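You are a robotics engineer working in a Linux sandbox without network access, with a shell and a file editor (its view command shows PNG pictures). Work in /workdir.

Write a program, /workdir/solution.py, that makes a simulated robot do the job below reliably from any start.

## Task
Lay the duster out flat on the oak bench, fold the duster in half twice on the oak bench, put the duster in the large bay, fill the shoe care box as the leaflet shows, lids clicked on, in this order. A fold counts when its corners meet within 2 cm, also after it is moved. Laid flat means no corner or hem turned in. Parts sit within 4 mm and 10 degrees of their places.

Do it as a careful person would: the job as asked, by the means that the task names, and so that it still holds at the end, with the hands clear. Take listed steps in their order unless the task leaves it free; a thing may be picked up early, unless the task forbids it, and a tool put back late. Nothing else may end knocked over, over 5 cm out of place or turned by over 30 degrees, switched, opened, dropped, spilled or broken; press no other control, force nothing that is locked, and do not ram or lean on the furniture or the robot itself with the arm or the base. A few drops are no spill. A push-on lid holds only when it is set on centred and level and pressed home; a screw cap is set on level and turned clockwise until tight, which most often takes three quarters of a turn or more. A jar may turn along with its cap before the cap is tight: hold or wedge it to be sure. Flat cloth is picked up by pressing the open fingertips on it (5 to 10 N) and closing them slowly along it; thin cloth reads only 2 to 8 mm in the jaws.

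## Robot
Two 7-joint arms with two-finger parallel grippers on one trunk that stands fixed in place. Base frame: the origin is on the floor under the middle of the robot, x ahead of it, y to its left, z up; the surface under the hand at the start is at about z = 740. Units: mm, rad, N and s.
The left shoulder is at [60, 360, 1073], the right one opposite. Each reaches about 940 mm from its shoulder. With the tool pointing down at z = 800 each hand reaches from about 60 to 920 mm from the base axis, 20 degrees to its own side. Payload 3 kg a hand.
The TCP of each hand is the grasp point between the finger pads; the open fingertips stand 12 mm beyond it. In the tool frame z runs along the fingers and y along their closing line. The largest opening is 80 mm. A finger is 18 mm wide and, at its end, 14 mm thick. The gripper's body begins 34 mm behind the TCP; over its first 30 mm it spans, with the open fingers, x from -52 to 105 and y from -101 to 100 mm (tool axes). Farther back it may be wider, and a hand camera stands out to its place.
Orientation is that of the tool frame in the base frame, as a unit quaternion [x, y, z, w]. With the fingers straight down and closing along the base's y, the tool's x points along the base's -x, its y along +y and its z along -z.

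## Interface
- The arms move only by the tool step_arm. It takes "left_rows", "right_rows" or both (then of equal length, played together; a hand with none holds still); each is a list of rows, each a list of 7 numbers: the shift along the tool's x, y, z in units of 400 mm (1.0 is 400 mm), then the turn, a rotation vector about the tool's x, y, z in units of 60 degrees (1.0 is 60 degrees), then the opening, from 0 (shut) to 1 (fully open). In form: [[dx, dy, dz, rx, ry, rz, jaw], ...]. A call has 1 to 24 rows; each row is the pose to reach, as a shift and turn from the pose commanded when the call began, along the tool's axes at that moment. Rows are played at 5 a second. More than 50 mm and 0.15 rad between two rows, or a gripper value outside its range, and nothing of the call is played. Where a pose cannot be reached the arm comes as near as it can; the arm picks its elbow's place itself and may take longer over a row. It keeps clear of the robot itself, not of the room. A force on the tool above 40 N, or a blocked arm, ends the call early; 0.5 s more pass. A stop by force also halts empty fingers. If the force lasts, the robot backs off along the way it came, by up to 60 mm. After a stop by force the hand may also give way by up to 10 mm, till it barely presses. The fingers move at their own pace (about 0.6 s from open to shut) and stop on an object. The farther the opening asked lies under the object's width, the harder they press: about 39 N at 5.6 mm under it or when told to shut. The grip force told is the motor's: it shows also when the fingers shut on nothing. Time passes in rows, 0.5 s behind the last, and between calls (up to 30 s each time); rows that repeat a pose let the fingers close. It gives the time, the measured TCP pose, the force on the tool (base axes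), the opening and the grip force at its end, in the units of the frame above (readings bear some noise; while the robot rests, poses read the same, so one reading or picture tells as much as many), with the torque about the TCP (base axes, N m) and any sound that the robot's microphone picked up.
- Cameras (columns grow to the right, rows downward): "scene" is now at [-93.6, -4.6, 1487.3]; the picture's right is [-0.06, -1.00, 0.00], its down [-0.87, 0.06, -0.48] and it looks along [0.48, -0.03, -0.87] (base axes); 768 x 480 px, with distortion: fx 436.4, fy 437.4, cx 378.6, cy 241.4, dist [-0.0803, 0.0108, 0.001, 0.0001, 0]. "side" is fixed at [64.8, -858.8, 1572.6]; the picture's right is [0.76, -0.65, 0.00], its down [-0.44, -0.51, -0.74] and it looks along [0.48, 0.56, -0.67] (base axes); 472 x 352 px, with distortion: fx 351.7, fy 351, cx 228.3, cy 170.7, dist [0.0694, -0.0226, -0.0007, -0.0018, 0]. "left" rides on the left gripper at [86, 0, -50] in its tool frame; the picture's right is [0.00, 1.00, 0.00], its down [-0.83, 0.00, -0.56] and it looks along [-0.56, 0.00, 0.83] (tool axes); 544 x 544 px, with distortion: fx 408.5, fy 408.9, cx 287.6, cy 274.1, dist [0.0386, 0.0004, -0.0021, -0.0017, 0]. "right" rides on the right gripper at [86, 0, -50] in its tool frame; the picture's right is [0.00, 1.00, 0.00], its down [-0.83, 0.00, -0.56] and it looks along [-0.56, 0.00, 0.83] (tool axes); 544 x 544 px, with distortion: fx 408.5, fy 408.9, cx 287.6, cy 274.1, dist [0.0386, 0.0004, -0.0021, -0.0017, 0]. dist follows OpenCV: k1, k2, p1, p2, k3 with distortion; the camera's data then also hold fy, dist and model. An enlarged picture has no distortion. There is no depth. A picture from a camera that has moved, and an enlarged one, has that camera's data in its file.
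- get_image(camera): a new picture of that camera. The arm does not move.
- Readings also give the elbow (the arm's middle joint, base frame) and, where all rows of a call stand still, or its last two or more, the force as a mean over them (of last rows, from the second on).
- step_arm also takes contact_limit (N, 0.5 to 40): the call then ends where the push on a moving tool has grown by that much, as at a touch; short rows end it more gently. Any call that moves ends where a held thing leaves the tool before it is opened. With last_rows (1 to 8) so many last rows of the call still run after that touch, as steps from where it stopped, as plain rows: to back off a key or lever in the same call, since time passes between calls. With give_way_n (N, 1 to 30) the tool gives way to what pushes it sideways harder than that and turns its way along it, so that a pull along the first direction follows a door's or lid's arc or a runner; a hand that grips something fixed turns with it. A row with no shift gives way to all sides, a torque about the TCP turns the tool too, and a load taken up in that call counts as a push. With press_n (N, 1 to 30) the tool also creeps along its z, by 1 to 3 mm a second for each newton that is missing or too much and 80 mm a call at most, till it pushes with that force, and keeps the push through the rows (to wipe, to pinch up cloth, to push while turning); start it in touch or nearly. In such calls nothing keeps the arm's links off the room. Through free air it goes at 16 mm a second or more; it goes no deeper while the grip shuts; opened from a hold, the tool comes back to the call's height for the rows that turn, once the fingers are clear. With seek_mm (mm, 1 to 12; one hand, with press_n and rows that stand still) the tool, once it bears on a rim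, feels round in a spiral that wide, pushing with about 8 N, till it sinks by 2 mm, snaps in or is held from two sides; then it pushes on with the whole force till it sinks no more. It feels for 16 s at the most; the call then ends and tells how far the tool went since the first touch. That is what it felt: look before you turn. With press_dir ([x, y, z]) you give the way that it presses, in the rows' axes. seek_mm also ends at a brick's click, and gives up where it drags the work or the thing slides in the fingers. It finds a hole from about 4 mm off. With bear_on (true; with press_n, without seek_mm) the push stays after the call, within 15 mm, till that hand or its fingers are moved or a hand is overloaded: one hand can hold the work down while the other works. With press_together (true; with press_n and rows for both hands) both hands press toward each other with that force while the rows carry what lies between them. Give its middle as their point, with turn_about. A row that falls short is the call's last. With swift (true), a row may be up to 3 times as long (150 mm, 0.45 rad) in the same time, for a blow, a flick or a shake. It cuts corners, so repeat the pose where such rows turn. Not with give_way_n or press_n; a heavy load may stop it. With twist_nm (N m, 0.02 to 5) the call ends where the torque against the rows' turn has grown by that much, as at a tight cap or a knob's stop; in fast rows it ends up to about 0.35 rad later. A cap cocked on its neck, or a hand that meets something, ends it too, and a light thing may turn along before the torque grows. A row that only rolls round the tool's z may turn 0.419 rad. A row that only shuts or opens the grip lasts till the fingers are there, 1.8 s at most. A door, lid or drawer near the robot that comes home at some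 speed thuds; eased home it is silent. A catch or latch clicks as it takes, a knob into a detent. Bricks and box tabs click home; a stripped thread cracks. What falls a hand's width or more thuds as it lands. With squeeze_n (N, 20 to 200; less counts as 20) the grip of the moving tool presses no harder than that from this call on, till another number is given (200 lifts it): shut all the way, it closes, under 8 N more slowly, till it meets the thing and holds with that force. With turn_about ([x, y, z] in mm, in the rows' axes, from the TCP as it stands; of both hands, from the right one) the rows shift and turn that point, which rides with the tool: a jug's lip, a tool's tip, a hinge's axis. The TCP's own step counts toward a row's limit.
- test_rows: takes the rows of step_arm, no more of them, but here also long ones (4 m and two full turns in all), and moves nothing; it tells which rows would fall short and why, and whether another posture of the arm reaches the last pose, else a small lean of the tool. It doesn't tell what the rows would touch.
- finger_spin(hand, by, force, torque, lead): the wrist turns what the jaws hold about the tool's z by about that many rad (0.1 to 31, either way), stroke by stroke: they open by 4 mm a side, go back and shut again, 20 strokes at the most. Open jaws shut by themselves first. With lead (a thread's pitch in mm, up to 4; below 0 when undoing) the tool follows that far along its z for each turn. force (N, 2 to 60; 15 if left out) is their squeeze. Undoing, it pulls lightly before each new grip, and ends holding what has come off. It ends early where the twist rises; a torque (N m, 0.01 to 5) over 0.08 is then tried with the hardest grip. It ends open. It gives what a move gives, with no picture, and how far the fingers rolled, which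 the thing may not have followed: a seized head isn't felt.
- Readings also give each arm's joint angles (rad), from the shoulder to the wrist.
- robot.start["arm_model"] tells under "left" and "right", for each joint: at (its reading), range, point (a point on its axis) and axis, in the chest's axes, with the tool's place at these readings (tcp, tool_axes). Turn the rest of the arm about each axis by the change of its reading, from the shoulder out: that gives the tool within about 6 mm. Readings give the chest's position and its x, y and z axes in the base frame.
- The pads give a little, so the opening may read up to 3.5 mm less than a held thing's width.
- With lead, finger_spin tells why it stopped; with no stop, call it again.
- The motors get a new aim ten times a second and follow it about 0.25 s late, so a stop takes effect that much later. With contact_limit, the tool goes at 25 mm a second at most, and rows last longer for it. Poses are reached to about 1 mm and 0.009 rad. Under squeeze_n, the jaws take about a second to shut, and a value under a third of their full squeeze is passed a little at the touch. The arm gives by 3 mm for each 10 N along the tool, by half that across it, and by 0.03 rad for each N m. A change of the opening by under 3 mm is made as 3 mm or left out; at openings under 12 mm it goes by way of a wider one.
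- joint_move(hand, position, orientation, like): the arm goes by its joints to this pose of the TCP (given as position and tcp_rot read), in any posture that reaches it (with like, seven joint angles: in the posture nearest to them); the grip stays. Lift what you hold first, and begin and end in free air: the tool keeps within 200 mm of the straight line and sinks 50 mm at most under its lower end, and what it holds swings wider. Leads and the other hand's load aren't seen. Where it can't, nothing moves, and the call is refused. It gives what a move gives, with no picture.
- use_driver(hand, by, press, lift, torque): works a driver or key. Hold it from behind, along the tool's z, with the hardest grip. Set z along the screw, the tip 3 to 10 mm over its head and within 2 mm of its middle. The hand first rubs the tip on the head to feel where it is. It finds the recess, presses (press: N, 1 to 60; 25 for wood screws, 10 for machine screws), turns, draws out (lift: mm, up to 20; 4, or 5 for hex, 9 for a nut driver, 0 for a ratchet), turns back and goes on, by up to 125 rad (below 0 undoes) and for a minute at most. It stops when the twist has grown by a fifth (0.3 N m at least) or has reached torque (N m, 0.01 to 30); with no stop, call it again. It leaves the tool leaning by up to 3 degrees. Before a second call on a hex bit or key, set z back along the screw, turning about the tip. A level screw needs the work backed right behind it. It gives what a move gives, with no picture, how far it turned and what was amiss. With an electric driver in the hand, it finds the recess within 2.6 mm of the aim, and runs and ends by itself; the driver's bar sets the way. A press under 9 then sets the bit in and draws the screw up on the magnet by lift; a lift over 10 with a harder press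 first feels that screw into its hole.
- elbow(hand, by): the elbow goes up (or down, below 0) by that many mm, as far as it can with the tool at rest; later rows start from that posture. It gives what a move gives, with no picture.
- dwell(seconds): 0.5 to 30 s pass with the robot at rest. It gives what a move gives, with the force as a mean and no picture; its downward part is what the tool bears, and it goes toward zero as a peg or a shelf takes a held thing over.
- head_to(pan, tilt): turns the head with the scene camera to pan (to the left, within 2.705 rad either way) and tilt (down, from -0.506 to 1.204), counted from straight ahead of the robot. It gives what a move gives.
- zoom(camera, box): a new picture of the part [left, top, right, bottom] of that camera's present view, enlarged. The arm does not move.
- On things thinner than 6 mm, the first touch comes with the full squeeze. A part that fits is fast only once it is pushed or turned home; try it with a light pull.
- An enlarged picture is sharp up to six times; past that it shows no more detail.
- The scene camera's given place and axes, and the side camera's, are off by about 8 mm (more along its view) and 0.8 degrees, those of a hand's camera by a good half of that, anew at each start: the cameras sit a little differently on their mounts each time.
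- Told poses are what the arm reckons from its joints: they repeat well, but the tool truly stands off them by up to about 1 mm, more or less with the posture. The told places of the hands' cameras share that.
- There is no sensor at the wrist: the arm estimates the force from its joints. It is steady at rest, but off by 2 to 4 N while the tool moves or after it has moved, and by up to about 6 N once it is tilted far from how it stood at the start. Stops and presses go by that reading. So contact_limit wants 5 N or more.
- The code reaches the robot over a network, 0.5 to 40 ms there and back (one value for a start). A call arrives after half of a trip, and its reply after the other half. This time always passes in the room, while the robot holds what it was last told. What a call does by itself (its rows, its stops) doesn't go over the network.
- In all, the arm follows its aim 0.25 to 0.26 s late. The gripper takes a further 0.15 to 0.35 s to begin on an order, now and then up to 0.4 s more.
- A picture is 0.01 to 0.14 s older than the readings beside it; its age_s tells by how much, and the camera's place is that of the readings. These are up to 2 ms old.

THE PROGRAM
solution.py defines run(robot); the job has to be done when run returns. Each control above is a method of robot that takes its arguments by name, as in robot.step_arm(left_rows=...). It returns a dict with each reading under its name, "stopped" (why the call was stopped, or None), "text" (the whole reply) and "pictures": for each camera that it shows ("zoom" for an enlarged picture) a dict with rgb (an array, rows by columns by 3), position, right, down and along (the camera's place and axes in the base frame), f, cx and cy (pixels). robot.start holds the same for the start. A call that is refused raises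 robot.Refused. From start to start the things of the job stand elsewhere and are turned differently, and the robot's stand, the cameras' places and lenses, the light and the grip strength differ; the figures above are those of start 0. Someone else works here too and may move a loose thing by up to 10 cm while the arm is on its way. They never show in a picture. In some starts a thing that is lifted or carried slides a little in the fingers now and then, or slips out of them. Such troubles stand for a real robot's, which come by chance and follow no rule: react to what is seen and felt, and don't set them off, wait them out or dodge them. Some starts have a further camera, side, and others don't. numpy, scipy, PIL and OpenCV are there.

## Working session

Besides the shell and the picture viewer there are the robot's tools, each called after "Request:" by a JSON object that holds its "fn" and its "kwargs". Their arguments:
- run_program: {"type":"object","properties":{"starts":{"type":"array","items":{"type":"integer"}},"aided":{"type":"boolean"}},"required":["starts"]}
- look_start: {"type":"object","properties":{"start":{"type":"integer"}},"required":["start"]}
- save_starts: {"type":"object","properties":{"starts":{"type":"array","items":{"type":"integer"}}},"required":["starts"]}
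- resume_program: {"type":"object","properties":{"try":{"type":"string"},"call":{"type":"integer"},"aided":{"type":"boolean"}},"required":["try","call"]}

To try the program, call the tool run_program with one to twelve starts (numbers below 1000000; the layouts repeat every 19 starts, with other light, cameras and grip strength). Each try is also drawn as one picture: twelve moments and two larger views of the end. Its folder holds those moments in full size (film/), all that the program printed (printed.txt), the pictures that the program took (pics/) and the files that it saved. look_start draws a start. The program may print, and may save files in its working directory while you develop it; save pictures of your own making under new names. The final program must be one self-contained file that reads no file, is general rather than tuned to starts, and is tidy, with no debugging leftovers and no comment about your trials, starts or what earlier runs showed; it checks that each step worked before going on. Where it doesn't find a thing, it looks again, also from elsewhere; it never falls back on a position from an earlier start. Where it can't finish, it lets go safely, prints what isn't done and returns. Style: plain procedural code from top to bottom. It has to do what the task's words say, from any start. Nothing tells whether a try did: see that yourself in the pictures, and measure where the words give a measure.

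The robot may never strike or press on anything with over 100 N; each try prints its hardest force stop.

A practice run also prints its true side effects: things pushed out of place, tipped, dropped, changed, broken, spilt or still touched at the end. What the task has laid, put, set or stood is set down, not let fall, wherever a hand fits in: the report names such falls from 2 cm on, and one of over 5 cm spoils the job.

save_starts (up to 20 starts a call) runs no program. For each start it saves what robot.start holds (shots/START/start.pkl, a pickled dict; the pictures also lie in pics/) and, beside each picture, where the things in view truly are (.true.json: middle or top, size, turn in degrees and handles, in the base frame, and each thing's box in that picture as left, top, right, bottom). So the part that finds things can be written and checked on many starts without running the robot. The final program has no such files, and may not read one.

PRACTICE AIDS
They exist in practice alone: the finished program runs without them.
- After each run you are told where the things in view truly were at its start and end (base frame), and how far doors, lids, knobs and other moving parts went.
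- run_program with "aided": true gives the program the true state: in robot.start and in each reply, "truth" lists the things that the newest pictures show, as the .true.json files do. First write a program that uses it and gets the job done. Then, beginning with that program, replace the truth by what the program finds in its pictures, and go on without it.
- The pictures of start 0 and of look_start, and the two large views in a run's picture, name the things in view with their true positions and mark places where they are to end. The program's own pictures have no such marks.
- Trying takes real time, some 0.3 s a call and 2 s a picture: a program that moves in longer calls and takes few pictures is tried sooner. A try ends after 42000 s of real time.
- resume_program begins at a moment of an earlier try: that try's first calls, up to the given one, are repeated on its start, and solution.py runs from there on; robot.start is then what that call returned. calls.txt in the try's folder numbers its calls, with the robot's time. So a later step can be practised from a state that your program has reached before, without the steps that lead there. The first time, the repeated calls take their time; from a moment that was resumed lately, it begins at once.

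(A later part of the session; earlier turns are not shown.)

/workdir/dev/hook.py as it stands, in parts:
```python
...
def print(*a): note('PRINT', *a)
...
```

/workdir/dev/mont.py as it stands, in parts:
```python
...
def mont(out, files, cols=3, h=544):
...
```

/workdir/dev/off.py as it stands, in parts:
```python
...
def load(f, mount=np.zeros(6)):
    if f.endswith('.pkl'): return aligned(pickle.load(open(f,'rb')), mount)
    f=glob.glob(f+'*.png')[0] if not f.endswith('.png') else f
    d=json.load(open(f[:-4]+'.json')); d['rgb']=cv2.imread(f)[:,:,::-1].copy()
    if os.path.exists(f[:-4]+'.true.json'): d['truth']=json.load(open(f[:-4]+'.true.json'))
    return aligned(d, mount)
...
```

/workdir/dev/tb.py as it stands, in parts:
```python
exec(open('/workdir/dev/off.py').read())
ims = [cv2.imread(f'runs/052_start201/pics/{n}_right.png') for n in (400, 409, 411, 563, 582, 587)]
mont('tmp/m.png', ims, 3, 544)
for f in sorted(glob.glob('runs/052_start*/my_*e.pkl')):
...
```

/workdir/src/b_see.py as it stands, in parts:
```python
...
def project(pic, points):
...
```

Request:
{"fn": "run_program", "kwargs": {"starts": [228,230,234,239,240,243], "aided": true}}

```text
start 228: the program ran to its end; ended at 229 s after 154 calls; force stops 3, the hardest at 40 N; side effects: none; picture: runs/054_start228/film.png
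truly, at the start (base frame, mm): duster middle [439.0, -38.0, 758.0], its own corners [[504.0, -127.0, 757.0], [449.0, -74.0, 741.0], [364.0, -21.0, 741.0], [402.0, -136.0, 746.0]], 27% lying open; oak bench top [645.0, -62.0, 740.0], turned -90.0 degrees; large bay top [488.0, -406.0, 748.0], turned -96.0 degrees; shoe care box middle [550.0, -412.0, 758.0], turned -96.0 degrees; polish tin middle [471.0, 247.0, 755.0], turned -94.0 degrees; polish tin middle [482.0, 397.0, 755.0], turned -94.0 degrees; polish tin middle [476.0, 322.0, 755.0], turned -94.0 degrees; polish dauber middle [692.0, 326.0, 790.0], turned -94.0 degrees; polish dauber middle [697.0, 386.0, 790.0], turned -94.0 degrees; shining brush middle [631.0, 270.0, 763.0], turned -94.0 degrees; polish lid middle [561.0, 316.0, 750.0], turned -94.0 degrees; polish lid middle [555.0, 241.0, 750.0], turned -94.0 degrees; polish lid middle [567.0, 390.0, 750.0], turned -94.0 degrees; shoe care leaflet middle [775.0, -62.0, 873.0], turned -90.0 degrees; polish tray middle [576.0, 315.0, 756.0], turned -94.0 degrees
truly, at the end (base frame, mm): duster middle [481.0, -399.0, 766.0], its own corners [[470.0, -468.0, 749.0], [555.0, -383.0, 749.0], [473.0, -303.0, 784.0], [417.0, -401.0, 749.0]], 21% lying open; oak bench top [645.0, -62.0, 740.0], turned -90.0 degrees; large bay top [488.0, -406.0, 748.0], turned -96.0 degrees; shoe care box middle [550.0, -412.0, 758.0], turned -96.0 degrees; polish tin middle [471.0, 247.0, 755.0], turned -94.0 degrees; polish tin middle [482.0, 397.0, 755.0], turned -94.0 degrees; polish tin middle [476.0, 322.0, 755.0], turned -94.0 degrees; polish dauber middle [608.0, -220.0, 751.0], turned -141.0 degrees; polish dauber middle [645.0, 188.0, 761.0], turned 139.0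 degrees; shining brush middle [684.0, -425.0, 766.0], turned -97.0 degrees; polish lid middle [561.0, 316.0, 750.0], turned -94.0 degrees; polish lid middle [555.0, 241.0, 750.0], turned -94.0 degrees; polish lid middle [567.0, 390.0, 750.0], turned -94.0 degrees; polish tray middle [576.0, 315.0, 756.0], turned -94.0 degrees; yellow t-shirt middle [742.0, 549.0, 772.0], its own corners (two of the hem, then the upper outer ends) [[821.0, 553.0, 741.0], [749.0, 545.0, 741.0], [693.0, 648.0, 741.0], [796.0, 472.0, 741.0]], the middle of its top edge [658.0, 572.0, 745.0], 20% lying open

start 230: the program ran to its end; ended at 275 s after 179 calls; force stops 3, the hardest at 40 N; side effects: none; picture: runs/054_start230/film.png
truly, at the start (base frame, mm): duster middle [539.0, 62.0, 758.0], its own corners [[604.0, -27.0, 757.0], [549.0, 26.0, 741.0], [464.0, 79.0, 741.0], [502.0, -36.0, 746.0]], 27% lying open; oak bench top [745.0, 38.0, 740.0], turned -90.0 degrees; large bay top [617.0, -260.0, 748.0], turned -98.0 degrees; shoe care box middle [679.0, -268.0, 758.0], turned -98.0 degrees; polish tin middle [560.0, 293.0, 755.0], turned -90.0 degrees; polish tin middle [560.0, 443.0, 755.0], turned -90.0 degrees; polish tin middle [560.0, 368.0, 755.0], turned -90.0 degrees; polish dauber middle [775.0, 388.0, 790.0], turned -90.0 degrees; polish dauber middle [775.0, 448.0, 790.0], turned -90.0 degrees; shining brush middle [718.0, 328.0, 763.0], turned -90.0 degrees; polish lid middle [645.0, 368.0, 750.0], turned -90.0 degrees; polish lid middle [645.0, 293.0, 750.0], turned -90.0 degrees; polish lid middle [645.0, 443.0, 750.0], turned -90.0 degrees; polish tray middle [660.0, 368.0, 756.0], turned -90.0 degrees; shoe care leaflet middle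 [875.0, 38.0, 873.0], turned -90.0 degrees
truly, at the end (base frame, mm): duster middle [636.0, -257.0, 767.0], its own corners [[585.0, -271.0, 787.0], [642.0, -303.0, 753.0], [632.0, -120.0, 745.0], [574.0, -236.0, 749.0]], 22% lying open; oak bench top [745.0, 38.0, 740.0], turned -90.0 degrees; large bay top [617.0, -260.0, 748.0], turned -97.0 degrees; shoe care box middle [679.0, -268.0, 758.0], turned -97.0 degrees; polish tin middle [560.0, 293.0, 755.0], turned -90.0 degrees; polish tin middle [560.0, 443.0, 755.0], turned -90.0 degrees; polish tin middle [560.0, 368.0, 755.0], turned -90.0 degrees; polish dauber middle [732.0, -77.0, 751.0], turned 161.0 degrees; polish dauber middle [801.0, -367.0, 793.0], turned 99.0 degrees; shining brush middle [811.0, -285.0, 766.0], turned -98.0 degrees; polish lid middle [645.0, 368.0, 750.0], turned -90.0 degrees; polish lid middle [645.0, 293.0, 750.0], turned -90.0 degrees; polish lid middle [645.0, 443.0, 750.0], turned -90.0 degrees; polish tray middle [660.0, 368.0, 756.0], turned -90.0 degrees

start 234: the program ran to its end; ended at 387 s after 280 calls; force stops 9, the hardest at 40 N; side effects: none; picture: runs/054_start234/film.png
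truly, at the start (base frame, mm): duster middle [439.0, 12.0, 758.0], its own corners [[504.0, -77.0, 757.0], [449.0, -24.0, 741.0], [364.0, 29.0, 741.0], [402.0, -86.0, 746.0]], 27% lying open; oak bench top [645.0, -12.0, 740.0], turned -90.0 degrees; large bay top [481.0, -314.0, 748.0], turned -121.0 degrees; shoe care box middle [535.0, -346.0, 758.0], turned -121.0 degrees; polish tin middle [474.0, 269.0, 755.0], turned -90.0 degrees; polish tin middle [473.0, 419.0, 755.0], turned -90.0 degrees; polish tin middle [473.0, 344.0, 755.0], turned -90.0 degrees; polish dauber middle [688.0, 366.0, 790.0], turned -90.0 degrees; polish dauber middle [688.0, 426.0, 790.0], turned -90.0 degrees; shining brush middle [632.0, 305.0, 763.0], turned -90.0 degrees; polish lid middle [558.0, 344.0, 750.0], turned -90.0 degrees; polish lid middle [559.0, 269.0, 750.0], turned -90.0 degrees; polish lid middle [558.0, 419.0, 750.0], turned -90.0 degrees; polish tray middle [573.0, 345.0, 756.0], turned -90.0 degrees; shoe care leaflet middle [775.0, -12.0, 873.0], turned -90.0 degrees
truly, at the end (base frame, mm): duster middle [473.0, -301.0, 761.0], its own corners [[460.0, -380.0, 749.0], [540.0, -281.0, 749.0], [491.0, -204.0, 778.0], [395.0, -325.0, 749.0]], 23% lying open; oak bench top [645.0, -12.0, 740.0], turned -90.0 degrees; large bay top [481.0, -315.0, 748.0], turned -121.0 degrees; shoe care box middle [534.0, -348.0, 758.0], turned -121.0 degrees; polish tin middle [474.0, 269.0, 755.0], turned -90.0 degrees; polish tin middle [473.0, 419.0, 755.0], turned -90.0 degrees; polish tin middle [473.0, 344.0, 755.0], turned -90.0 degrees; polish dauber middle [692.0, -346.0, 793.0], turned -89.0 degrees; polish dauber middle [567.0, 89.0, 751.0], turned -34.0 degrees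; shining brush middle [646.0, -417.0, 766.0], turned -121.0 degrees; polish lid middle [558.0, 344.0, 750.0], turned -90.0 degrees; polish lid middle [559.0, 269.0, 750.0], turned -90.0 degrees; polish lid middle [558.0, 419.0, 750.0], turned -90.0 degrees; polish tray middle [573.0, 344.0, 756.0], turned -90.0 degrees; yellow t-shirt middle [742.0, 599.0, 772.0], its own corners (two of the hem, then the upper outer ends) [[821.0, 603.0, 741.0], [749.0, 595.0, 741.0], [693.0, 698.0, 741.0], [796.0, 522.0, 741.0]], the middle of its top edge [658.0, 622.0, 745.0], 20% lying open

start 239: the program ran to its end; ended at 474 s after 333 calls; force stops 6, the hardest at 40 N; side effects: none; picture: runs/054_start239/film.png
truly, at the start (base frame, mm): duster middle [439.0, -88.0, 758.0], its own corners [[504.0, -177.0, 757.0], [449.0, -124.0, 741.0], [364.0, -71.0, 741.0], [402.0, -186.0, 746.0]], 27% lying open; oak bench top [645.0, -112.0, 740.0], turned -90.0 degrees; large bay top [478.0, -354.0, 748.0], turned -117.0 degrees; shoe care box middle [534.0, -382.0, 758.0], turned -117.0 degrees; polish tin middle [478.0, 170.0, 755.0], turned -87.0 degrees; polish tin middle [470.0, 319.0, 755.0], turned -87.0 degrees; polish tin middle [474.0, 245.0, 755.0], turned -87.0 degrees; polish dauber middle [688.0, 276.0, 790.0], turned -87.0 degrees; polish dauber middle [685.0, 336.0, 790.0], turned -87.0 degrees; shining brush middle [634.0, 213.0, 763.0], turned -87.0 degrees; polish lid middle [559.0, 249.0, 750.0], turned -87.0 degrees; polish lid middle [563.0, 174.0, 750.0], turned -87.0 degrees; polish lid middle [555.0, 324.0, 750.0], turned -87.0 degrees; polish tray middle [574.0, 250.0, 756.0], turned -87.0 degrees; shoe care leaflet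 middle [775.0, -112.0, 873.0], turned -90.0 degrees; yellow t-shirt middle [742.0, 499.0, 772.0], its own corners (two of the hem, then the upper outer ends) [[821.0, 503.0, 741.0], [749.0, 495.0, 741.0], [693.0, 598.0, 741.0], [797.0, 422.0, 741.0]], the middle of its top edge [658.0, 522.0, 745.0], 20% lying open
truly, at the end (base frame, mm): duster middle [463.0, -351.0, 764.0], its own corners [[481.0, -349.0, 816.0], [508.0, -322.0, 750.0], [486.0, -245.0, 775.0], [383.0, -360.0, 749.0]], 20% lying open; oak bench top [645.0, -112.0, 740.0], turned -90.0 degrees; large bay top [478.0, -354.0, 748.0], turned -117.0 degrees; shoe care box middle [534.0, -382.0, 758.0], turned -117.0 degrees; polish tin middle [478.0, 170.0, 755.0], turned -87.0 degrees; polish tin middle [470.0, 320.0, 755.0], turned -87.0 degrees; polish tin middle [474.0, 245.0, 755.0], turned -87.0 degrees; polish dauber middle [637.0, -315.0, 763.0], turned -18.0 degrees; polish dauber middle [551.0, -9.0, 751.0], turned -41.0 degrees; shining brush middle [654.0, -444.0, 766.0], turned -117.0 degrees; polish lid middle [559.0, 249.0, 750.0], turned -87.0 degrees; polish lid middle [563.0, 174.0, 750.0], turned -87.0 degrees; polish lid middle [555.0, 324.0, 750.0], turned -87.0 degrees; polish tray middle [574.0, 250.0, 756.0], turned -87.0 degrees; yellow t-shirt middle [742.0, 499.0, 772.0], its own corners (two of the hem, then the upper outer ends) [[821.0, 503.0, 741.0], [749.0, 495.0, 741.0], [693.0, 598.0, 741.0], [797.0, 422.0, 741.0]], the middle of its top edge [658.0, 522.0, 745.0], 20% lying open

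start 240: the program ran to its end; ended at 290 s after 195 calls; force stops 2, the hardest at 40 N; side effects: none; picture: runs/054_start240/film.png
truly, at the start (base frame, mm): duster middle [439.0, -138.0, 758.0], its own corners [[504.0, -227.0, 757.0], [449.0, -174.0, 741.0], [364.0, -121.0, 741.0], [402.0, -236.0, 746.0]], 27% lying open; oak bench top [645.0, -162.0, 740.0], turned -90.0 degrees; large bay top [458.0, -450.0, 748.0], turned -115.0 degrees; shoe care box middle [515.0, -476.0, 758.0], turned -115.0 degrees; polish tin middle [458.0, 122.0, 755.0], turned -94.0 degrees; polish tin middle [469.0, 271.0, 755.0], turned -94.0 degrees; polish tin middle [464.0, 197.0, 755.0], turned -94.0 degrees; polish dauber middle [680.0, 200.0, 790.0], turned -94.0 degrees; polish dauber middle [684.0, 260.0, 790.0], turned -94.0 degrees; shining brush middle [618.0, 145.0, 763.0], turned -94.0 degrees; polish lid middle [549.0, 190.0, 750.0], turned -94.0 degrees; polish lid middle [543.0, 115.0, 750.0], turned -94.0 degrees; polish lid middle [554.0, 265.0, 750.0], turned -94.0 degrees; shoe care leaflet middle [788.0, -174.0, 873.0], turned -92.0 degrees; polish tray middle [564.0, 189.0, 756.0], turned -94.0 degrees
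truly, at the end (base frame, mm): duster middle [465.0, -433.0, 768.0], its own corners [[449.0, -518.0, 761.0], [503.0, -483.0, 749.0], [445.0, -332.0, 775.0], [415.0, -460.0, 749.0]], 20% lying open; oak bench top [645.0, -162.0, 740.0], turned -90.0 degrees; large bay top [458.0, -450.0, 748.0], turned -115.0 degrees; shoe care box middle [515.0, -476.0, 758.0], turned -115.0 degrees; polish tin middle [458.0, 122.0, 755.0], turned -94.0 degrees; polish tin middle [469.0, 272.0, 755.0], turned -94.0 degrees; polish tin middle [464.0, 197.0, 755.0], turned -94.0 degrees; polish dauber middle [670.0, -456.0, 793.0], turned -95.0 degrees; polish dauber middle [602.0, -607.0, 793.0], turned 137.0 degrees; shining brush middle [638.0, -532.0, 766.0], turned -115.0 degrees; polish lid middle [549.0, 191.0, 750.0], turned -94.0 degrees; polish lid middle [543.0, 116.0, 750.0], turned -94.0 degrees; polish lid middle [554.0, 266.0, 750.0], turned -94.0 degrees; yellow t-shirt middle [742.0, 449.0, 772.0], its own corners (two of the hem, then the upper outer ends) [[821.0, 453.0, 741.0], [749.0, 445.0, 741.0], [693.0, 547.0, 741.0], [797.0, 372.0, 741.0]], the middle of its top edge [658.0, 471.0, 745.0], 20% lying open; polish tray middle [564.0, 190.0, 756.0], turned -94.0 degrees; shoe care leaflet middle [803.0, -176.0, 873.0], turned -89.0 degrees

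start 243: the program ran to its end; ended at 236 s after 162 calls; force stops 0; side effects: none; picture: runs/054_start243/film.png
truly, at the start (base frame, mm): duster middle [589.0, 12.0, 758.0], its own corners [[654.0, -77.0, 757.0], [599.0, -24.0, 741.0], [514.0, 29.0, 741.0], [552.0, -86.0, 746.0]], 27% lying open; oak bench top [795.0, -12.0, 740.0], turned -90.0 degrees; large bay top [605.0, -251.0, 748.0], turned -112.0 degrees; shoe care box middle [663.0, -274.0, 758.0], turned -112.0 degrees; polish tin middle [608.0, 294.0, 755.0], turned -98.0 degrees; polish tin middle [629.0, 443.0, 755.0], turned -98.0 degrees; polish tin middle [619.0, 369.0, 755.0], turned -98.0 degrees; polish dauber middle [835.0, 358.0, 790.0], turned -98.0 degrees; polish dauber middle [843.0, 418.0, 790.0], turned -98.0 degrees; shining brush middle [770.0, 307.0, 763.0], turned -98.0 degrees; polish lid middle [703.0, 357.0, 750.0], turned -98.0 degrees; polish lid middle [693.0, 282.0, 750.0], turned -98.0 degrees; polish lid middle [714.0, 431.0, 750.0], turned -98.0 degrees; polish tray middle [718.0, 355.0, 756.0], turned -98.0 degrees
truly, at the end (base frame, mm): duster middle [619.0, -258.0, 768.0], its own corners [[593.0, -228.0, 804.0], [670.0, -224.0, 749.0], [616.0, -149.0, 770.0], [564.0, -225.0, 770.0]], 19% lying open; oak bench top [795.0, -12.0, 740.0], turned -90.0 degrees; large bay top [605.0, -251.0, 748.0], turned -112.0 degrees; shoe care box middle [663.0, -274.0, 758.0], turned -112.0 degrees; polish tin middle [609.0, 294.0, 755.0], turned -98.0 degrees; polish tin middle [630.0, 443.0, 755.0], turned -98.0 degrees; polish tin middle [620.0, 368.0, 755.0], turned -98.0 degrees; polish dauber middle [818.0, -246.0, 793.0], turned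 -117.0 degrees; polish dauber middle [724.0, 186.0, 751.0], turned -167.0 degrees; shining brush middle [788.0, -325.0, 766.0], turned -112.0 degrees; polish lid middle [704.0, 356.0, 750.0], turned -98.0 degrees; polish lid middle [693.0, 282.0, 750.0], turned -98.0 degrees; polish lid middle [714.0, 430.0, 750.0], turned -98.0 degrees; polish tray middle [719.0, 354.0, 756.0], turned -98.0 degrees
```

```bash
cd /workdir && cat > dev/pl.sh <<'EOF'
#!/bin/bash
# usage: pl.sh run_start [from pattern] [grep -v pattern] [width]: compact parts log
sed -n "/${2:-=====}/,\$p" /workdir/runs/${1%_*}_start${1#*_}/log.txt | grep -vE "${3:-zzz}" | sed -E 's/^([0-9]*)\|[0-9]* +/\1 /; s/\.0+\b//g; s/ score//; s/ moved//; s/true-est/e/g; s/; the commanded pose is now the measured one//; s/fallen dauber/F/g; s/dauber/D/g; s/ tilt 0$//; s/TEXT stopped in row ([0-9]*) \((.)[a-z]* hand\)/STOP\2/; s/\(the readings are from after the stop\)//; s/the force on the tool passed its limit at //' | cut -c1-${4:-150} | awk '{printf "%s; ", $0} END {print ""}'
EOF
chmod +x dev/pl.sh; for k in 228 230 240 243; do echo "## $k"; dev/pl.sh 054_$k '===== .dauber' ' grip |untwisted|doubt|set down|box\?'; done
```

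```text
## 228
77 ===== [D,cream]; 80 seen D 10 0 0.49 [-0.06,1.9,0,0] e [-0.31,0.51,0]; 82 seen D 4 0 0.55 [0.31,0.44,0,0] e [-0.62,0.07,0]; 84 gripped 25.4 [-0.11,-0.29,0.20]; 85 DROP left [D,cream]; 86 LOST [D,cream] [596.2,137.8,876.1] 40.2; 92 search [D,cream] [596.2,137.8,830,25.5] [] []; 94 search [D,cream] [596.2,137.8,830,25.5] [[0.49,F,[727,22,766,70.4]],[0.42,F,[686.3,62.5,766,-113.1]]] [e [-82,166,14] tilt 93]; 97 seen F 10 0 0.17 [-0.75,9,0,5.6] e [-81.2,157,14] tilt 93; 102 search [F,cream] [727,22,766,70.4] [] []; 104 search [F,cream] [727,22,766,70.4] [] []; 105 TEXT left hand out of reach, approached as far as the arm can: row 9 (row 9: the arm is stretched; short by 18 mm and 0.017 rad); 105 miss left [-30.8,50.8,0.50] 0.06; 106 TEXT left hand out of reach, approached as far as the arm can: row 1 (row 1: the arm is stretched; short by 29 mm and 0.035 rad); 106 miss left [-31.1,50.7,0.80] 0.06; 108 TEXT left hand out of reach, approached as far as the arm can: row 1 (row 1: the arm is stretched; short by 29 mm and 0.035 rad); 108 miss left [-31.3,49.8,0.60] 0.06; 108 PRINT Stopped the left hand does not get where it should; 114 ===== [D,black]; 117 seen D 10 0 0.62 [2.2,2.1,0,0] e [-2.9,-0.05,0]; 119 seen D 4 0 0.66 [-0.44,0.62,0,0] e [-2.5,-0.68,0]; 121 gripped 25.4 [0.27,-0.35,-0.10]; 131 seen D 10 0 0.63 [-1.3,-2.9,0,0] e [-0.60,2,0]; 133 seen D 4 0 0.66 [1.6,1.1,0,0] e [-2.2,0.92,0]; 135 gripped 25.7 [0.20,-0.26,0.50]; 136 DROP right [D,black]; 137 LOST [D,black] [615.2,-220.1,876.2] 39.8; 143 search [D,black] [615.2,-220.1,830,22] [[0.63,F,[716.1,-212.1,766,-100.5]],[0.62,F,[713.4,-234.7,766,-100.4]],[0.61,F,[726.6,-127.1,766,86.4]],[0.; 145 STOPr: 40 N ; 145 miss right [1.7,0.56,31.4] 0.01; 146 STOPr: 40 N ; 146 miss right [2.6,0.56,29.3] 0.01; 148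 STOPr: 40 N ; 148 miss right [2.6,0.16,22.3] 0.01; 148 PRINT Stopped the right hand does not get where it should; 154 END real 1171.4; 
## 230
77 ===== [D,cream]; 80 seen D 10 0 0.54 [1.7,0.62,0,0] e [1.3,1.1,0]; 82 seen D 4 0 0.55 [0.06,0.38,0,0] e [1.2,0.75,0]; 84 gripped 25.5 [-0.39,0.52,-0.20]; 85 DROP left [D,cream]; 86 LOST [D,cream] [643.3,141.2,876.5] 39.5; 92 search [D,cream] [643.3,141.2,830,27.3] [[0.51,F,[667.9,117.3,766,-91.1]]] [e [4.1,37.7,3] tilt 85]; 95 seen F 10 0 0.59 [2.8,2.6,0,0.09] e [1.3,35.1,3] tilt 85; 97 seen F 4 0 0.49 [0.12,1.5,0,-0.19] e [1.2,33.6,3] tilt 85; 99 gripped 25 [1.1,0.05,-0.30]; 110 seen F 10 0 0.74 [-0.25,-0.06,0,-0.24] e [0.23,-36.4,5] tilt 85; 112 seen F 4 0 0.72 [0.06,-0.12,0,0.05] e [0.17,-36.3,5] tilt 85; 114 gripped 25.6 [0.03,-0.40,-0.20]; 125 seen D 10 0 0.57 [-0.56,3.9,0,0] e [0.76,-0.88,0]; 127 seen D 4 0 0.61 [-0.44,-0.25,0,0] e [1.2,-0.62,0]; 129 gripped 25.1 [-0.34,-0.08,0.60]; 131 place 102 0.76 [0.12,-0.06,0,0.02] e [-0.70,-2.2]; 133 AIM D [1.6,1.3,0.40] tilt 0 side 0; 135 lowered [0.28,0.13,0.20] [0.30,-0.10,2.3]; 138 seen D 4 0 0.50 [-0.94,0.75,0,0] e [1.1,-1.1,0]; 139 ===== [D,black]; 142 seen D 10 0 0.59 [0.56,0.19,0,0] e [2.1,1.2,0]; 144 seen D 4 0 0.67 [1.1,0.06,0,0] e [1,1.1,0]; 146 gripped 25.7 [-0.27,0.09,0.10]; 156 seen D 10 0 0.69 [2.2,2.3,0,0] e [-0.24,-0.81,0]; 158 seen D 4 0 0.64 [-0.31,0,0,0] e [0.07,-0.81,0]; 160 gripped 25.4 [0.16,-0.61,-1]; 161 DROP right [D,black]; 162 LOST [D,black] [722,-135.4,876.8] 40.4; 168 search [D,black] [722,-135.4,830,24] [[0.65,F,[778.2,-129.3,766,-93.8]],[0.64,F,[778.4,-43.9,766,93.9]],[0.57,F,[764,-1.5,766,92.1]],[0.55,F,[710,; 170 STOPr: 40 N ; 170 miss right [1,0.27,30] 0; 171 STOPr: 40 N ; 171 miss right [2.9,1.4,21.9] 0.02; 173 STOPr: 40 N ; 173 miss right [1.2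,1.2,7.3] 0.02; 173 PRINT Stopped the right hand does not get where it should; 179 END real 1305.3; 
## 240
75 ===== [D,cream]; 78 seen D 10 0 0.51 [-0.19,-0.06,0,0] e [0.64,-1.8,0]; 80 seen D 4 0 0.52 [-0.19,-0.50,0,0] e [0.83,-1.3,0]; 82 gripped 25.5 [-0.66,-0.21,-0.20]; 83 DROP left [D,cream]; 84 LOST [D,cream] [543.6,-133.5,876.9] 40.3; 90 search [D,cream] [543.6,-133.5,830,18.8] [[0.56,F,[550.2,-142.2,766,-100.3]]] [e [7.8,32.2,5] tilt 85]; 93 seen F 10 0 0.64 [3.4,0.25,0,-0.33] e [4.4,31.9,5] tilt 85; 95 seen F 4 0 0.50 [0.06,2.6,0,-0.09] e [4.3,29.3,5] tilt 85; 97 gripped 24.3 [0.06,0.20,-0.20]; 107 seen F 10 0 0.59 [11.8,1.8,0,-2.9] e [-3.2,-35.2,8] tilt 85; 109 seen F 4 0 0.70 [1.3,-0.06,0,-1.9] e [-4.5,-35.1,8] tilt 85; 111 gripped 25.8 [0.18,-0.47,0]; 122 seen D 10 0 0.60 [0.94,3.3,0,0] e [-1.3,-0.01,0]; 124 seen D 4 0 0.63 [-0.38,-0.19,0,0] e [-0.96,0.17,0]; 126 gripped 25.5 [0.46,-0.11,0.10]; 128 place 165 0.71 [0.38,0.50,0,0.06] e [-2.5,-1.4]; 130 AIM D [2.3,0.99,-0.10] tilt 0 side 0; 132 lowered [0,-0.40,-0.10] [-0.80,-0.30,3.2]; 135 seen D 4 0 0.51 [-0.94,-0.56,0,0] e [-0.91,0.03,0]; 136 ===== [D,black]; 139 seen D 10 0 0.65 [-1.1,1,0,0] e [0.71,-2,0]; 141 seen D 4 0 0.61 [0.25,-0.31,0,0] e [0.46,-1.7,0]; 143 gripped 25.5 [0.01,-0.49,0.90]; 153 seen D 10 0 0.65 [3.4,-0.56,0,0] e [-1.8,-0.69,0]; 155 seen D 4 0 0.62 [0.88,0.25,0,0] e [-2.7,-0.94,0]; 157 gripped 25.8 [0.09,0.01,0.50]; 158 DROP right [D,black]; 159 LOST [D,black] [621.8,-446.9,875.7] 39.9; 165 search [D,black] [621.8,-446.9,846,14.7] [[0.62,D,[595.1,-385.3,846,-29.6]],[0.62,F,[670.2,-349.7,782,-96.8]],[0.48,F,[665.1,-425.2,782,-29.9]],[0; 167 STOPr: 40 N ; 167 miss right [1.9,-0.17,15.7] 0.01; 169 seen F 10 0 0.44 [7.6,7,0,4.9] e [-84.4,-44.6,64] tilt 1; 170 STOPr: 40 N ; 170 miss right [-4.6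,-5.8,52.8] 0.08; 177 search [F,black] [686.8,-357.4,766,-96.8] [[0.67,D,[611.6,-394.7,830,-29.7]],[0.50,F,[697.3,-214.6,766,-89.2]],[0.49,F,[673.3,-430.8,766,-30.6]],[; 181 seen D 10 0 0.67 [-0.44,-0.19,0,0] e [-1.1,-0.07,0] tilt 1; 183 seen D 4 0 0.68 [1.2,0.06,0,0] e [-2.4,-0.13,0] tilt 1; 185 gripped 25.8 [-0.15,-0.37,0.50]; 187 place 78 0.81 [0,0.44,0,0.09] e [-1.4,-1.6]; 189 AIM D [1,1.1,-0] tilt 1 side 0; 191 lowered [-0.59,-0.31,-0.20] [-0.70,0.50,2.1]; 194 seen D 4 0 0.63 [-1.3,-0.69,0,0] e [-1.6,0.46,0]; 195 END real 1401.9; 
## 243
89 ===== [D,cream]; 92 seen D 10 0 0.56 [1.9,0.81,0,0] e [-2.3,1.9,0]; 94 seen D 4 0 0.51 [-1.4,-0.62,0,0] e [-0.95,2.5,0]; 96 gripped 24.8 [-0.22,-0.03,0.40]; 97 DROP left [D,cream]; 98 LOST [D,cream] [685.9,167.5,876] 39.8; 104 search [D,cream] [685.9,167.5,830,24.3] [[0.46,F,[718.1,147.7,766,-95.9]]] [e [5.9,38.3,5] tilt 85]; 105 TEXT right hand out of reach, approached as far as the arm can: row 14 (row 14: the arm is stretched; short by 35 mm and 0.087 rad); 105 miss right [-12.8,-30.7,8.5] 0.09; 106 TEXT right hand out of reach, approached as far as the arm can: row 1 (row 1: the arm is stretched; short by 34 mm and 0.087 rad); 106 miss right [-12.8,-30.7,7.5] 0.09; 108 TEXT right hand out of reach, approached as far as the arm can: row 1 (row 1: the arm is stretched; short by 34 mm and 0.087 rad); 108 miss right [-12.7,-30.4,7.4] 0.09; 108 PRINT Stopped the right hand does not get where it should; 114 ===== [D,black]; 117 seen D 10 0 0.62 [1.6,-0.12,0,0] e [-2,1.1,0]; 119 seen D 4 0 0.62 [0.75,-0.12,0,0] e [-2.8,1.2,0]; 121 gripped 25.2 [-0.11,0.12,-0.40]; 131 seen D 10 0 0.64 [-2.2,-0.12,0,0] e [1.1,0.87,0]; 133 seen D 4 0 0.69 [0.56,0.56,0,0] e [0.50,0.30,0]; 135 gripped 25.3 [-0.44,-0.53,-0.40]; 136 DROP right [D,black]; 137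 LOST [D,black] [703.6,-136,875.8] 40.5; 143 search [D,black] [703.6,-136,830,21.3] [[0.70,D,[685.1,-104.1,830,-7.9]],[0.59,F,[838.5,-184.2,766,-92.9]],[0.55,F,[816.7,-55.7,766,94.5]],[0.53,F; 147 seen D 10 0 0.65 [-2.2,0.75,0,0] e [1.1,1.3,0]; 149 seen D 4 0 0.73 [0.12,0.31,0,0] e [1,1,0]; 151 gripped 25.7 [0.43,-0.66,0.80]; 153 place 74 0.82 [1.1,-1.1,0,-0.06] e [0.32,0.88]; 155 AIM D [1.5,-1,0.30] tilt 0 side 0; 157 lowered [-0.20,0.31,26.9] [-1,-0.30,-2]; 158 TEXT the right tool went since the first touch: [-0.4, 1, -27.1] / stopped in row 3 (right hand): it sank and bears again, or is held from two sid; 158 sought [-0.40,1.6,-0.20] [0.60,-0.40,-0.20]; 161 seen D 4 0 0.63 [-0.88,0.81,0,0] e [0.86,1.3,0]; 162 END real 1190.6; 
```

```bash
cd /workdir && for k in 234 239; do echo "## $k"; dev/pl.sh 054_$k '===== .dauber' ' grip |untwisted|doubt|set down|box\?|seen D|miss|gripped' 125 | cut -c1-4200; done; for k in 228 230 234 239 240 243; do dev/pl.sh 054_$k '===== .brush' ' grip |seen|gripped|set down|place' | sed 's/=====.\[D.*//' | cut -c1-600; done; cat > dev/tf.py <<'EOF'
exec(open('/workdir/dev/off.py').read())
ims = []
for f in sorted(glob.glob('runs/054_start*/my_*p.pkl')):
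    p = load(f); im = p['rgb'][:, :, ::-1].copy(); k = im.shape[0]
    c = project(p, p['last'][:3]); im = cv2.getRectSubPix(im, (k, k), (float(np.clip(c[0], k / 2, im.shape[1] - k / 2)), k / 2))
    im = cv2.resize(im, (310, 310), interpolation=cv2.INTER_AREA); cv2.putText(im, f[14:17] + f[-9:-4] + p['colour'], (3, 14), 0, 0.5, (255, 0, 255), 1, cv2.LINE_AA); ims.append(im)
print(len(ims)); mont('tmp/m.png', ims[:24], 6, 310)
EOF
python3 dev/tf.py
```

```text
## 234
140 ===== [D,cream]; 143 seen D 10 0 0.55 [-0.75,0.81,0,0] e [0.06,1.4,0]; 145 seen D 4 0 0.59 [0.06,-0.44,0,0] e [0,1.9,0]; 148 DROP left [D,cream]; 149 LOST [D,cream] [564.5,96.8,876.1] 40.6; 155 search [D,cream] [564.5,96.8,830,28.8] [[0.52,F,[688.7,-18.4,766,-114.1]],[0.52,F,[668.5,174.6,766,89]],[0.46,F,[670.1,77; 158 seen F 10 0 0.24 [-2,-9.6,0,4.9] e [-119.7,117,6] tilt 85; 163 search [F,cream] [688.7,-18.4,766,-114.1] [[0.61,F,[705.1,-97.2,766,94.1]],[0.54,F,[711.9,-20.7,766,-113.4]],[0.51,F,[686; 165 STOPr: 40 N ; 167 seen F 10 0 0.28 [7.4,-8.1,0,0.81] e [-145.5,194.2,6] tilt 85; 172 search [F,cream] [705.1,-97.2,766,94.1] [[0.62,F,[728.4,-186.3,766,-91.7]],[0.61,F,[732.9,-206.9,766,-88.9]],[0.54,F,[729; 174 STOPr: 40 N ; 176 seen F 10 0 0.42 [9.3,8.8,0,5.9] e [-170.7,266.5,6] tilt 85; 177 STOPr: 40 N ; 184 search [F,cream] [728.4,-186.3,766,-91.7] [[0.60,F,[753.6,-189.6,766,-86.7]],[0.57,F,[742.5,-92.7,766,100]],[0.54,F,[760.; 186 STOPr: 40 N ; 188 seen F 10 0 0.38 [9.9,9.2,0,6.1] e [-196.5,269.4,6] tilt 85; 189 STOPr: 40 N ; 196 search [F,cream] [753.6,-189.6,766,-86.7] [[0.53,F,[802.6,-212.7,766,-82.1]],[0.51,F,[777.7,-103,766,107.9]],[0.44,F,[774; 198 STOPr: 40 N ; 199 STOPr: 40 N ; 202 seen F 10 0 0.39 [7.2,7.1,0,-0.05] e [-242.9,294.5,6] tilt 85; 203 STOPr: 40 N ; 211 search [F,cream] [802.6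,-212.7,766,-82.1] [[0.49,F,[808.7,-101.6,766,105.5]],[0.46,F,[835,-197.8,766,-75.1]],[0.46,F,[796; 214 seen F 10 0 0.34 [5.2,11.8,0,5.1] e [-246.9,178.8,6] tilt 85; 215 STOPr: 40 N ; 222 search [F,cream] [808.7,-101.6,766,105.5] [[0.55,F,[905.2,-192.5,766,-69.5]],[0.54,F,[863,-94.5,766,116]],[0.51,F,[842.8,; 223 TEXT right hand out of reach, approached as far as the arm can: row 14 (row 14: the arm is stretched; short by 34 mm and ; 224 TEXT right hand out of reach, approached as far as the arm can: row 1 (row 1: the arm is stretched; short by 22 mm and 0.; 226 TEXT right hand out of reach, approached as far as the arm can: row 1 (row 1: the arm is stretched; short by 33 mm and 0.; 226 PRINT Stopped the right hand does not get where it should; 232 ===== [D,black]; 235 seen D 10 0 0.59 [-0.62,0.44,0,0] e [-0.25,1.9,0]; 237 seen D 4 0 0.62 [0.56,-0.19,0,0] e [-0.81,2.1,0]; 249 seen D 10 0 0.67 [-2.3,1.1,0,0] e [1.3,-0.45,0]; 251 seen D 4 0 0.67 [0.88,0.56,0,0] e [0.41,-1,0]; 254 DROP right [D,black]; 255 LOST [D,black] [633.7,-259,875.4] 39.6; 261 search [D,black] [633.7,-259,830,25.2] [[0.72,D,[629.3,-220.3,830,-17.4]],[0.56,F,[694.8,-240.6,766,-16.7]],[0.38,F,[621.; 262 search [F,cream] [905.2,-192.5,766,-69.5] [[0.54,F,[905.5,-192.9,766,-69.4]],[0.46,F,[866.5,-95.3,766,119.5]]] [e [-275.5; 266 seen D 10 0 0.70 [-0.38,0.81,0,0] e [1.1,-0.49,0]; 268 seen D 4 0 0.70 [0.81,0.50,0,0] e [0.24,-0.99,0]; 272 place 79 0.82 [-1,-2.1,0,-0.40] e [1.3,0.22]; 274 AIM D [-0.18,1,0.40] tilt 0 side 0; 276 lowered [0.17,-0.60,-0.50] [0.30,-1.3,3.4]; 279 seen D 4 0 0.69 [-0.06,0.19,0,0] e [1.8,-0.09,0]; 280 END real 1808.5; 
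## 239
74 ===== [D,cream]; 77 seen D 10 0 0.54 [-1.4,0.12,0,0] e [0.94,-1,0]; 79 seen D 4 0 0.58 [0.19,-0.62,0,0] e [0.75,-0.41,0]; 82 DROP left [D,cream]; 83 LOST [D,cream] [551.4,-32.6,875.9] 39.7; 89 search [D,cream] [551.4,-32.6,830,23.5] [[0.54,F,[690.5,-117.1,766,-115.4]]] [e [-139.5,108.1,8] tilt 85]; 91 STOPr: 40 N ; 92 STOPr: 40 N ; 95 seen F 10 0 0.21 [2.3,-4.2,0,6.9] e [-141.9,112.3,8] tilt 85; 101 search [F,cream] [690.5,-117.1,766,-115.4] [[0.57,F,[708.2,-182.1,766,93.9]],[0.53,F,[695.7,-152.9,766,-88.6]],[0.53,F,[7; 103 STOPr: 40 N ; 105 seen F 10 0 0.34 [8.9,1.4,0,1.1] e [-166.2,171.6,8] tilt 85; 106 STOPr: 40 N ; 113 search [F,cream] [708.2,-182.1,766,93.9] [[0.59,F,[762.2,-286.2,766,-89.2]],[0.57,F,[766.4,-307.8,766,-87.3]],[0.56,F,[75; 116 seen F 10 0 0.41 [10,2.7,0,6] e [-221.2,274.5,8] tilt 85; 117 STOPr: 40 N ; 124 search [F,cream] [762.2,-286.2,766,-89.2] [[0.52,F,[775.9,-191.1,766,107]],[0.51,F,[798,-302.6,766,-84.4]],[0.45,F,[774.4; 127 seen F 10 0 0.34 [11.1,10.6,0,-2.9] e [-236,171.5,8] tilt 85; 128 STOPr: 40 N ; 135 search [F,cream] [775.9,-191.1,766,107] [[0.51,F,[809.2,-206.9,766,108.8]],[0.48,F,[804.1,-132.5,766,-104.2]],[0.47,F,[78; 138 seen F 10 0 0.30 [5,10.1,0,2.7] e [-263.2,187.8,8] tilt 85; 140 seen F 4 0 0.15 [-4.6,-3.5,0,-5.3] e [-258.6,191.3,8] tilt 85; 147 search [F,cream] [809.2,-206.9,766,108.8] [[0.54,F,[921.8,-300.1,766,-70.1]],[0.48,F,[861,-128.8,766,-96.1]],[0.48,F,[883; 148 TEXT right hand out of reach, approached as far as the arm can: row 13 (row 13: the arm is stretched; short by 6 mm and 0; 149 TEXT right hand out of reach, approached as far as the arm can: row 1 (row 1: the arm is stretched; short by 22 mm and 0.; 151 TEXT right hand out of reach, approached as far as the arm can: row 1 (row 1: the arm is stretched; short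 by 23 mm and 0.; 151 PRINT Stopped the right hand does not get where it should; 157 ===== [D,black]; 160 seen D 10 0 0.60 [-1.3,-0.75,0,0] e [0.75,-0.28,0]; 162 seen D 4 0 0.59 [2.8,0,0,0] e [-2.1,-0.28,0]; 174 seen D 10 0 0.62 [3.9,1.2,0,0] e [-2.9,-1.8,0]; 176 seen D 4 0 0.62 [-0.81,-0.19,0,0] e [-2.1,-1.6,0]; 179 DROP right [D,black]; 180 LOST [D,black] [637.5,-328.6,875.2] 40.1; 186 search [D,black] [637.5,-328.6,846,19.5] [[0.48,F,[622.2,-347.4,782,-114.8]],[0.45,F,[597.6,-358,782,-119.8]]] [e [14.8,3; 187 search [F,cream] [921.8,-300.1,766,-70.1] [[0.52,F,[912.5,-287.5,766,-73.4]],[0.46,F,[882.5,-199,766,112.6]],[0.35,F,[854; 190 seen F 10 0 0.45 [2.7,-5.9,0,5.2] e [12.1,38.3,-3] tilt 90; 192 seen F 4 0 0.33 [-1.6,-2.4,0,-0.19] e [13.7,40.7,-3] tilt 90; 200 search [F,black] [622.2,-347.4,782,-114.8] [[0.55,F,[612.3,-343.3,782,-117.6]],[0.45,F,[597.3,-357.8,782,-120.8]]] [e [24; 201 search [F,cream] [912.5,-287.5,766,-73.4] [[0.53,F,[920.9,-299.1,766,-70.5]],[0.47,F,[882,-197.4,766,112.4]],[0.47,F,[859; 204 seen F 10 0 0.42 [10.5,-10.5,0,6.7] e [14.2,38.8,-3] tilt 90; 206 seen F 4 0 0.34 [0.50,-2,0,1.1] e [13.7,40.8,-3] tilt 90; 214 search [F,black] [612.3,-343.3,782,-117.6] [[0.48,F,[621.5,-347.3,782,-115.5]],[0.40,F,[596.9,-358.9,782,61.2]],[0.34,F,[; 215 search [F,cream] [920.9,-299.1,766,-70.5] [[0.54,F,[921,-299,766,-70.4]],[0.48,F,[913,-278.6,766,-69.6]],[0.45,F,[883.5,-; 218 seen F 10 0 0.45 [2.4,-6.6,0,5.7] e [13.1,38.9,-3] tilt 90; 220 seen F 4 0 0.33 [-0.81,-2.4,0,0.24] e [13.9,41.3,-3] tilt 90; 228 search [F,black] [621.5,-347.3,782,-115.5] [[0.48,F,[621.7,-347.3,782,-115.1]],[0.41,F,[584.1,-347.4,782,62.2]]] [e [15.3; 229 search [F,cream] [921,-299,766,-70.4] [[0.51,F,[916.8,-288.1,766,-70.2]],[0.46,F,[881.2,-194.5,766,112.3]],[0.36,F,[856.5; 232 seen F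 10 0 0.47 [3.2,-5.9,0,5.8] e [12,38.1,-3] tilt 90; 234 seen F 4 0 0.31 [-1.6,-1.7,0,-0.47] e [13.6,39.8,-3] tilt 90; 242 search [F,black] [621.7,-347.3,782,-115.1] [[0.49,F,[617.5,-345.6,782,-113.2]],[0.46,F,[597.5,-357.9,782,-120.1]]] [e [19; 243 search [F,cream] [916.8,-288.1,766,-70.2] [[0.53,F,[921.6,-300.3,766,-69.9]],[0.52,F,[880.5,-201,766,114.9]],[0.45,F,[858; 246 seen F 10 0 0.47 [7.1,-8.4,0,3.9] e [12.4,39,-3] tilt 90; 248 seen F 4 0 0.33 [-1.7,-0.56,0,-0.38] e [14.1,39.6,-3] tilt 90; 256 search [F,black] [617.5,-345.6,782,-113.2] [[0.50,F,[617.7,-345.9,782,-113.1]],[0.44,F,[597.3,-358
42 ===== [brush,brown]; 56 untwisted left [-0.02,-0.27,-0.02,2.3,-0.01,1.1,-0.04]; 68 AIM brush [0.09,-0.73,0.80] tilt 0 side 0; 70 lowered [0.84,-0.14,26.2] [1.6,1.3,0.30]; 73 lowered [-0.26,0.47,0.90] [1.8,0.20,0.80]; 77 
42 ===== [brush,brown]; 56 untwisted left [-0.02,-0.27,-0.02,2.3,-0.01,1.1,-0.03]; 68 AIM brush [2.5,1,0.70] tilt 0 side 0; 70 lowered [-0.26,-0.91,27.4] [0.10,0.70,-1.9]; 73 lowered [-0.08,-0.29,0.80] [1.5,1.1,-1.1]; 77 
42 ===== [brush,brown]; 56 untwisted left [-0.02,-0.27,-0.02,2.3,-0.01,1.1,-0.04]; 65 STOPr: the held thing left the tool; 65 miss right [-108.4,301.3,0.30] 0.39; 65 LOST [brush,brown] [557.9,-83.3,823.3] 0; 70 doubt [brush,brown] 0 [-2.8,-0.23,-0.31]; 71 search [brush,brown] [557.9,-83.3,777,80] [[0.65,brush,[550.1,-27.3,777,76]]] [e [-0.06,0.33,0] tilt 0]; 83 doubt [brush,brown] 0 [-2.8,-0.24,-0.32]; 84 search [brush,brown] [550.1,-27.3,777,76] [[0.54,brush,[623.1,6.5,777,74.8]]] [e [-4.1,1.5,0] tilt 0]; 96 AIM brush [-0.09,2.1,0.62] tilt 0 side 0; 98 lowered [-0.06,0.19,11.5] [0.30,0.10,0.4
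42 ===== [brush,brown]; 56 untwisted left [-0.05,-0.27,0,2.3,0,1.1,-0.05]; 68 AIM brush [-0.75,-1.1,0.40] tilt 0 side 0; 70 lowered [0.44,-0.35,0.10] [-0.90,0,4.7]; 74 
43 ===== [brush,brown]; 57 untwisted left [-0.02,-0.27,-0.02,2.3,-0.01,1.1,-0.04]; 69 AIM brush [2.1,-0.73,-0.40] tilt 0 side 0; 71 lowered [0.03,-0.30,-0] [-1.8,0.80,3.5]; 75 
42 ===== [brush,brown]; 56 untwisted left [-0.02,-0.27,-0.03,2.3,-0.01,1.1,-0.04]; 70 doubt [brush,brown] -0.02 [-2.9,-0.18,-0.25]; 71 search [brush,brown] [600,35.3,777,81.2] [[0.64,brush,[615,114.9,777,82.3]]] [e [-2,2.1,0] tilt 0]; 83 AIM brush [-0.48,-1,-0.60] tilt 0 side 0; 85 lowered [0.48,-0.27,0.20] [-0.90,-1.4,4.9]; 89 
53
```

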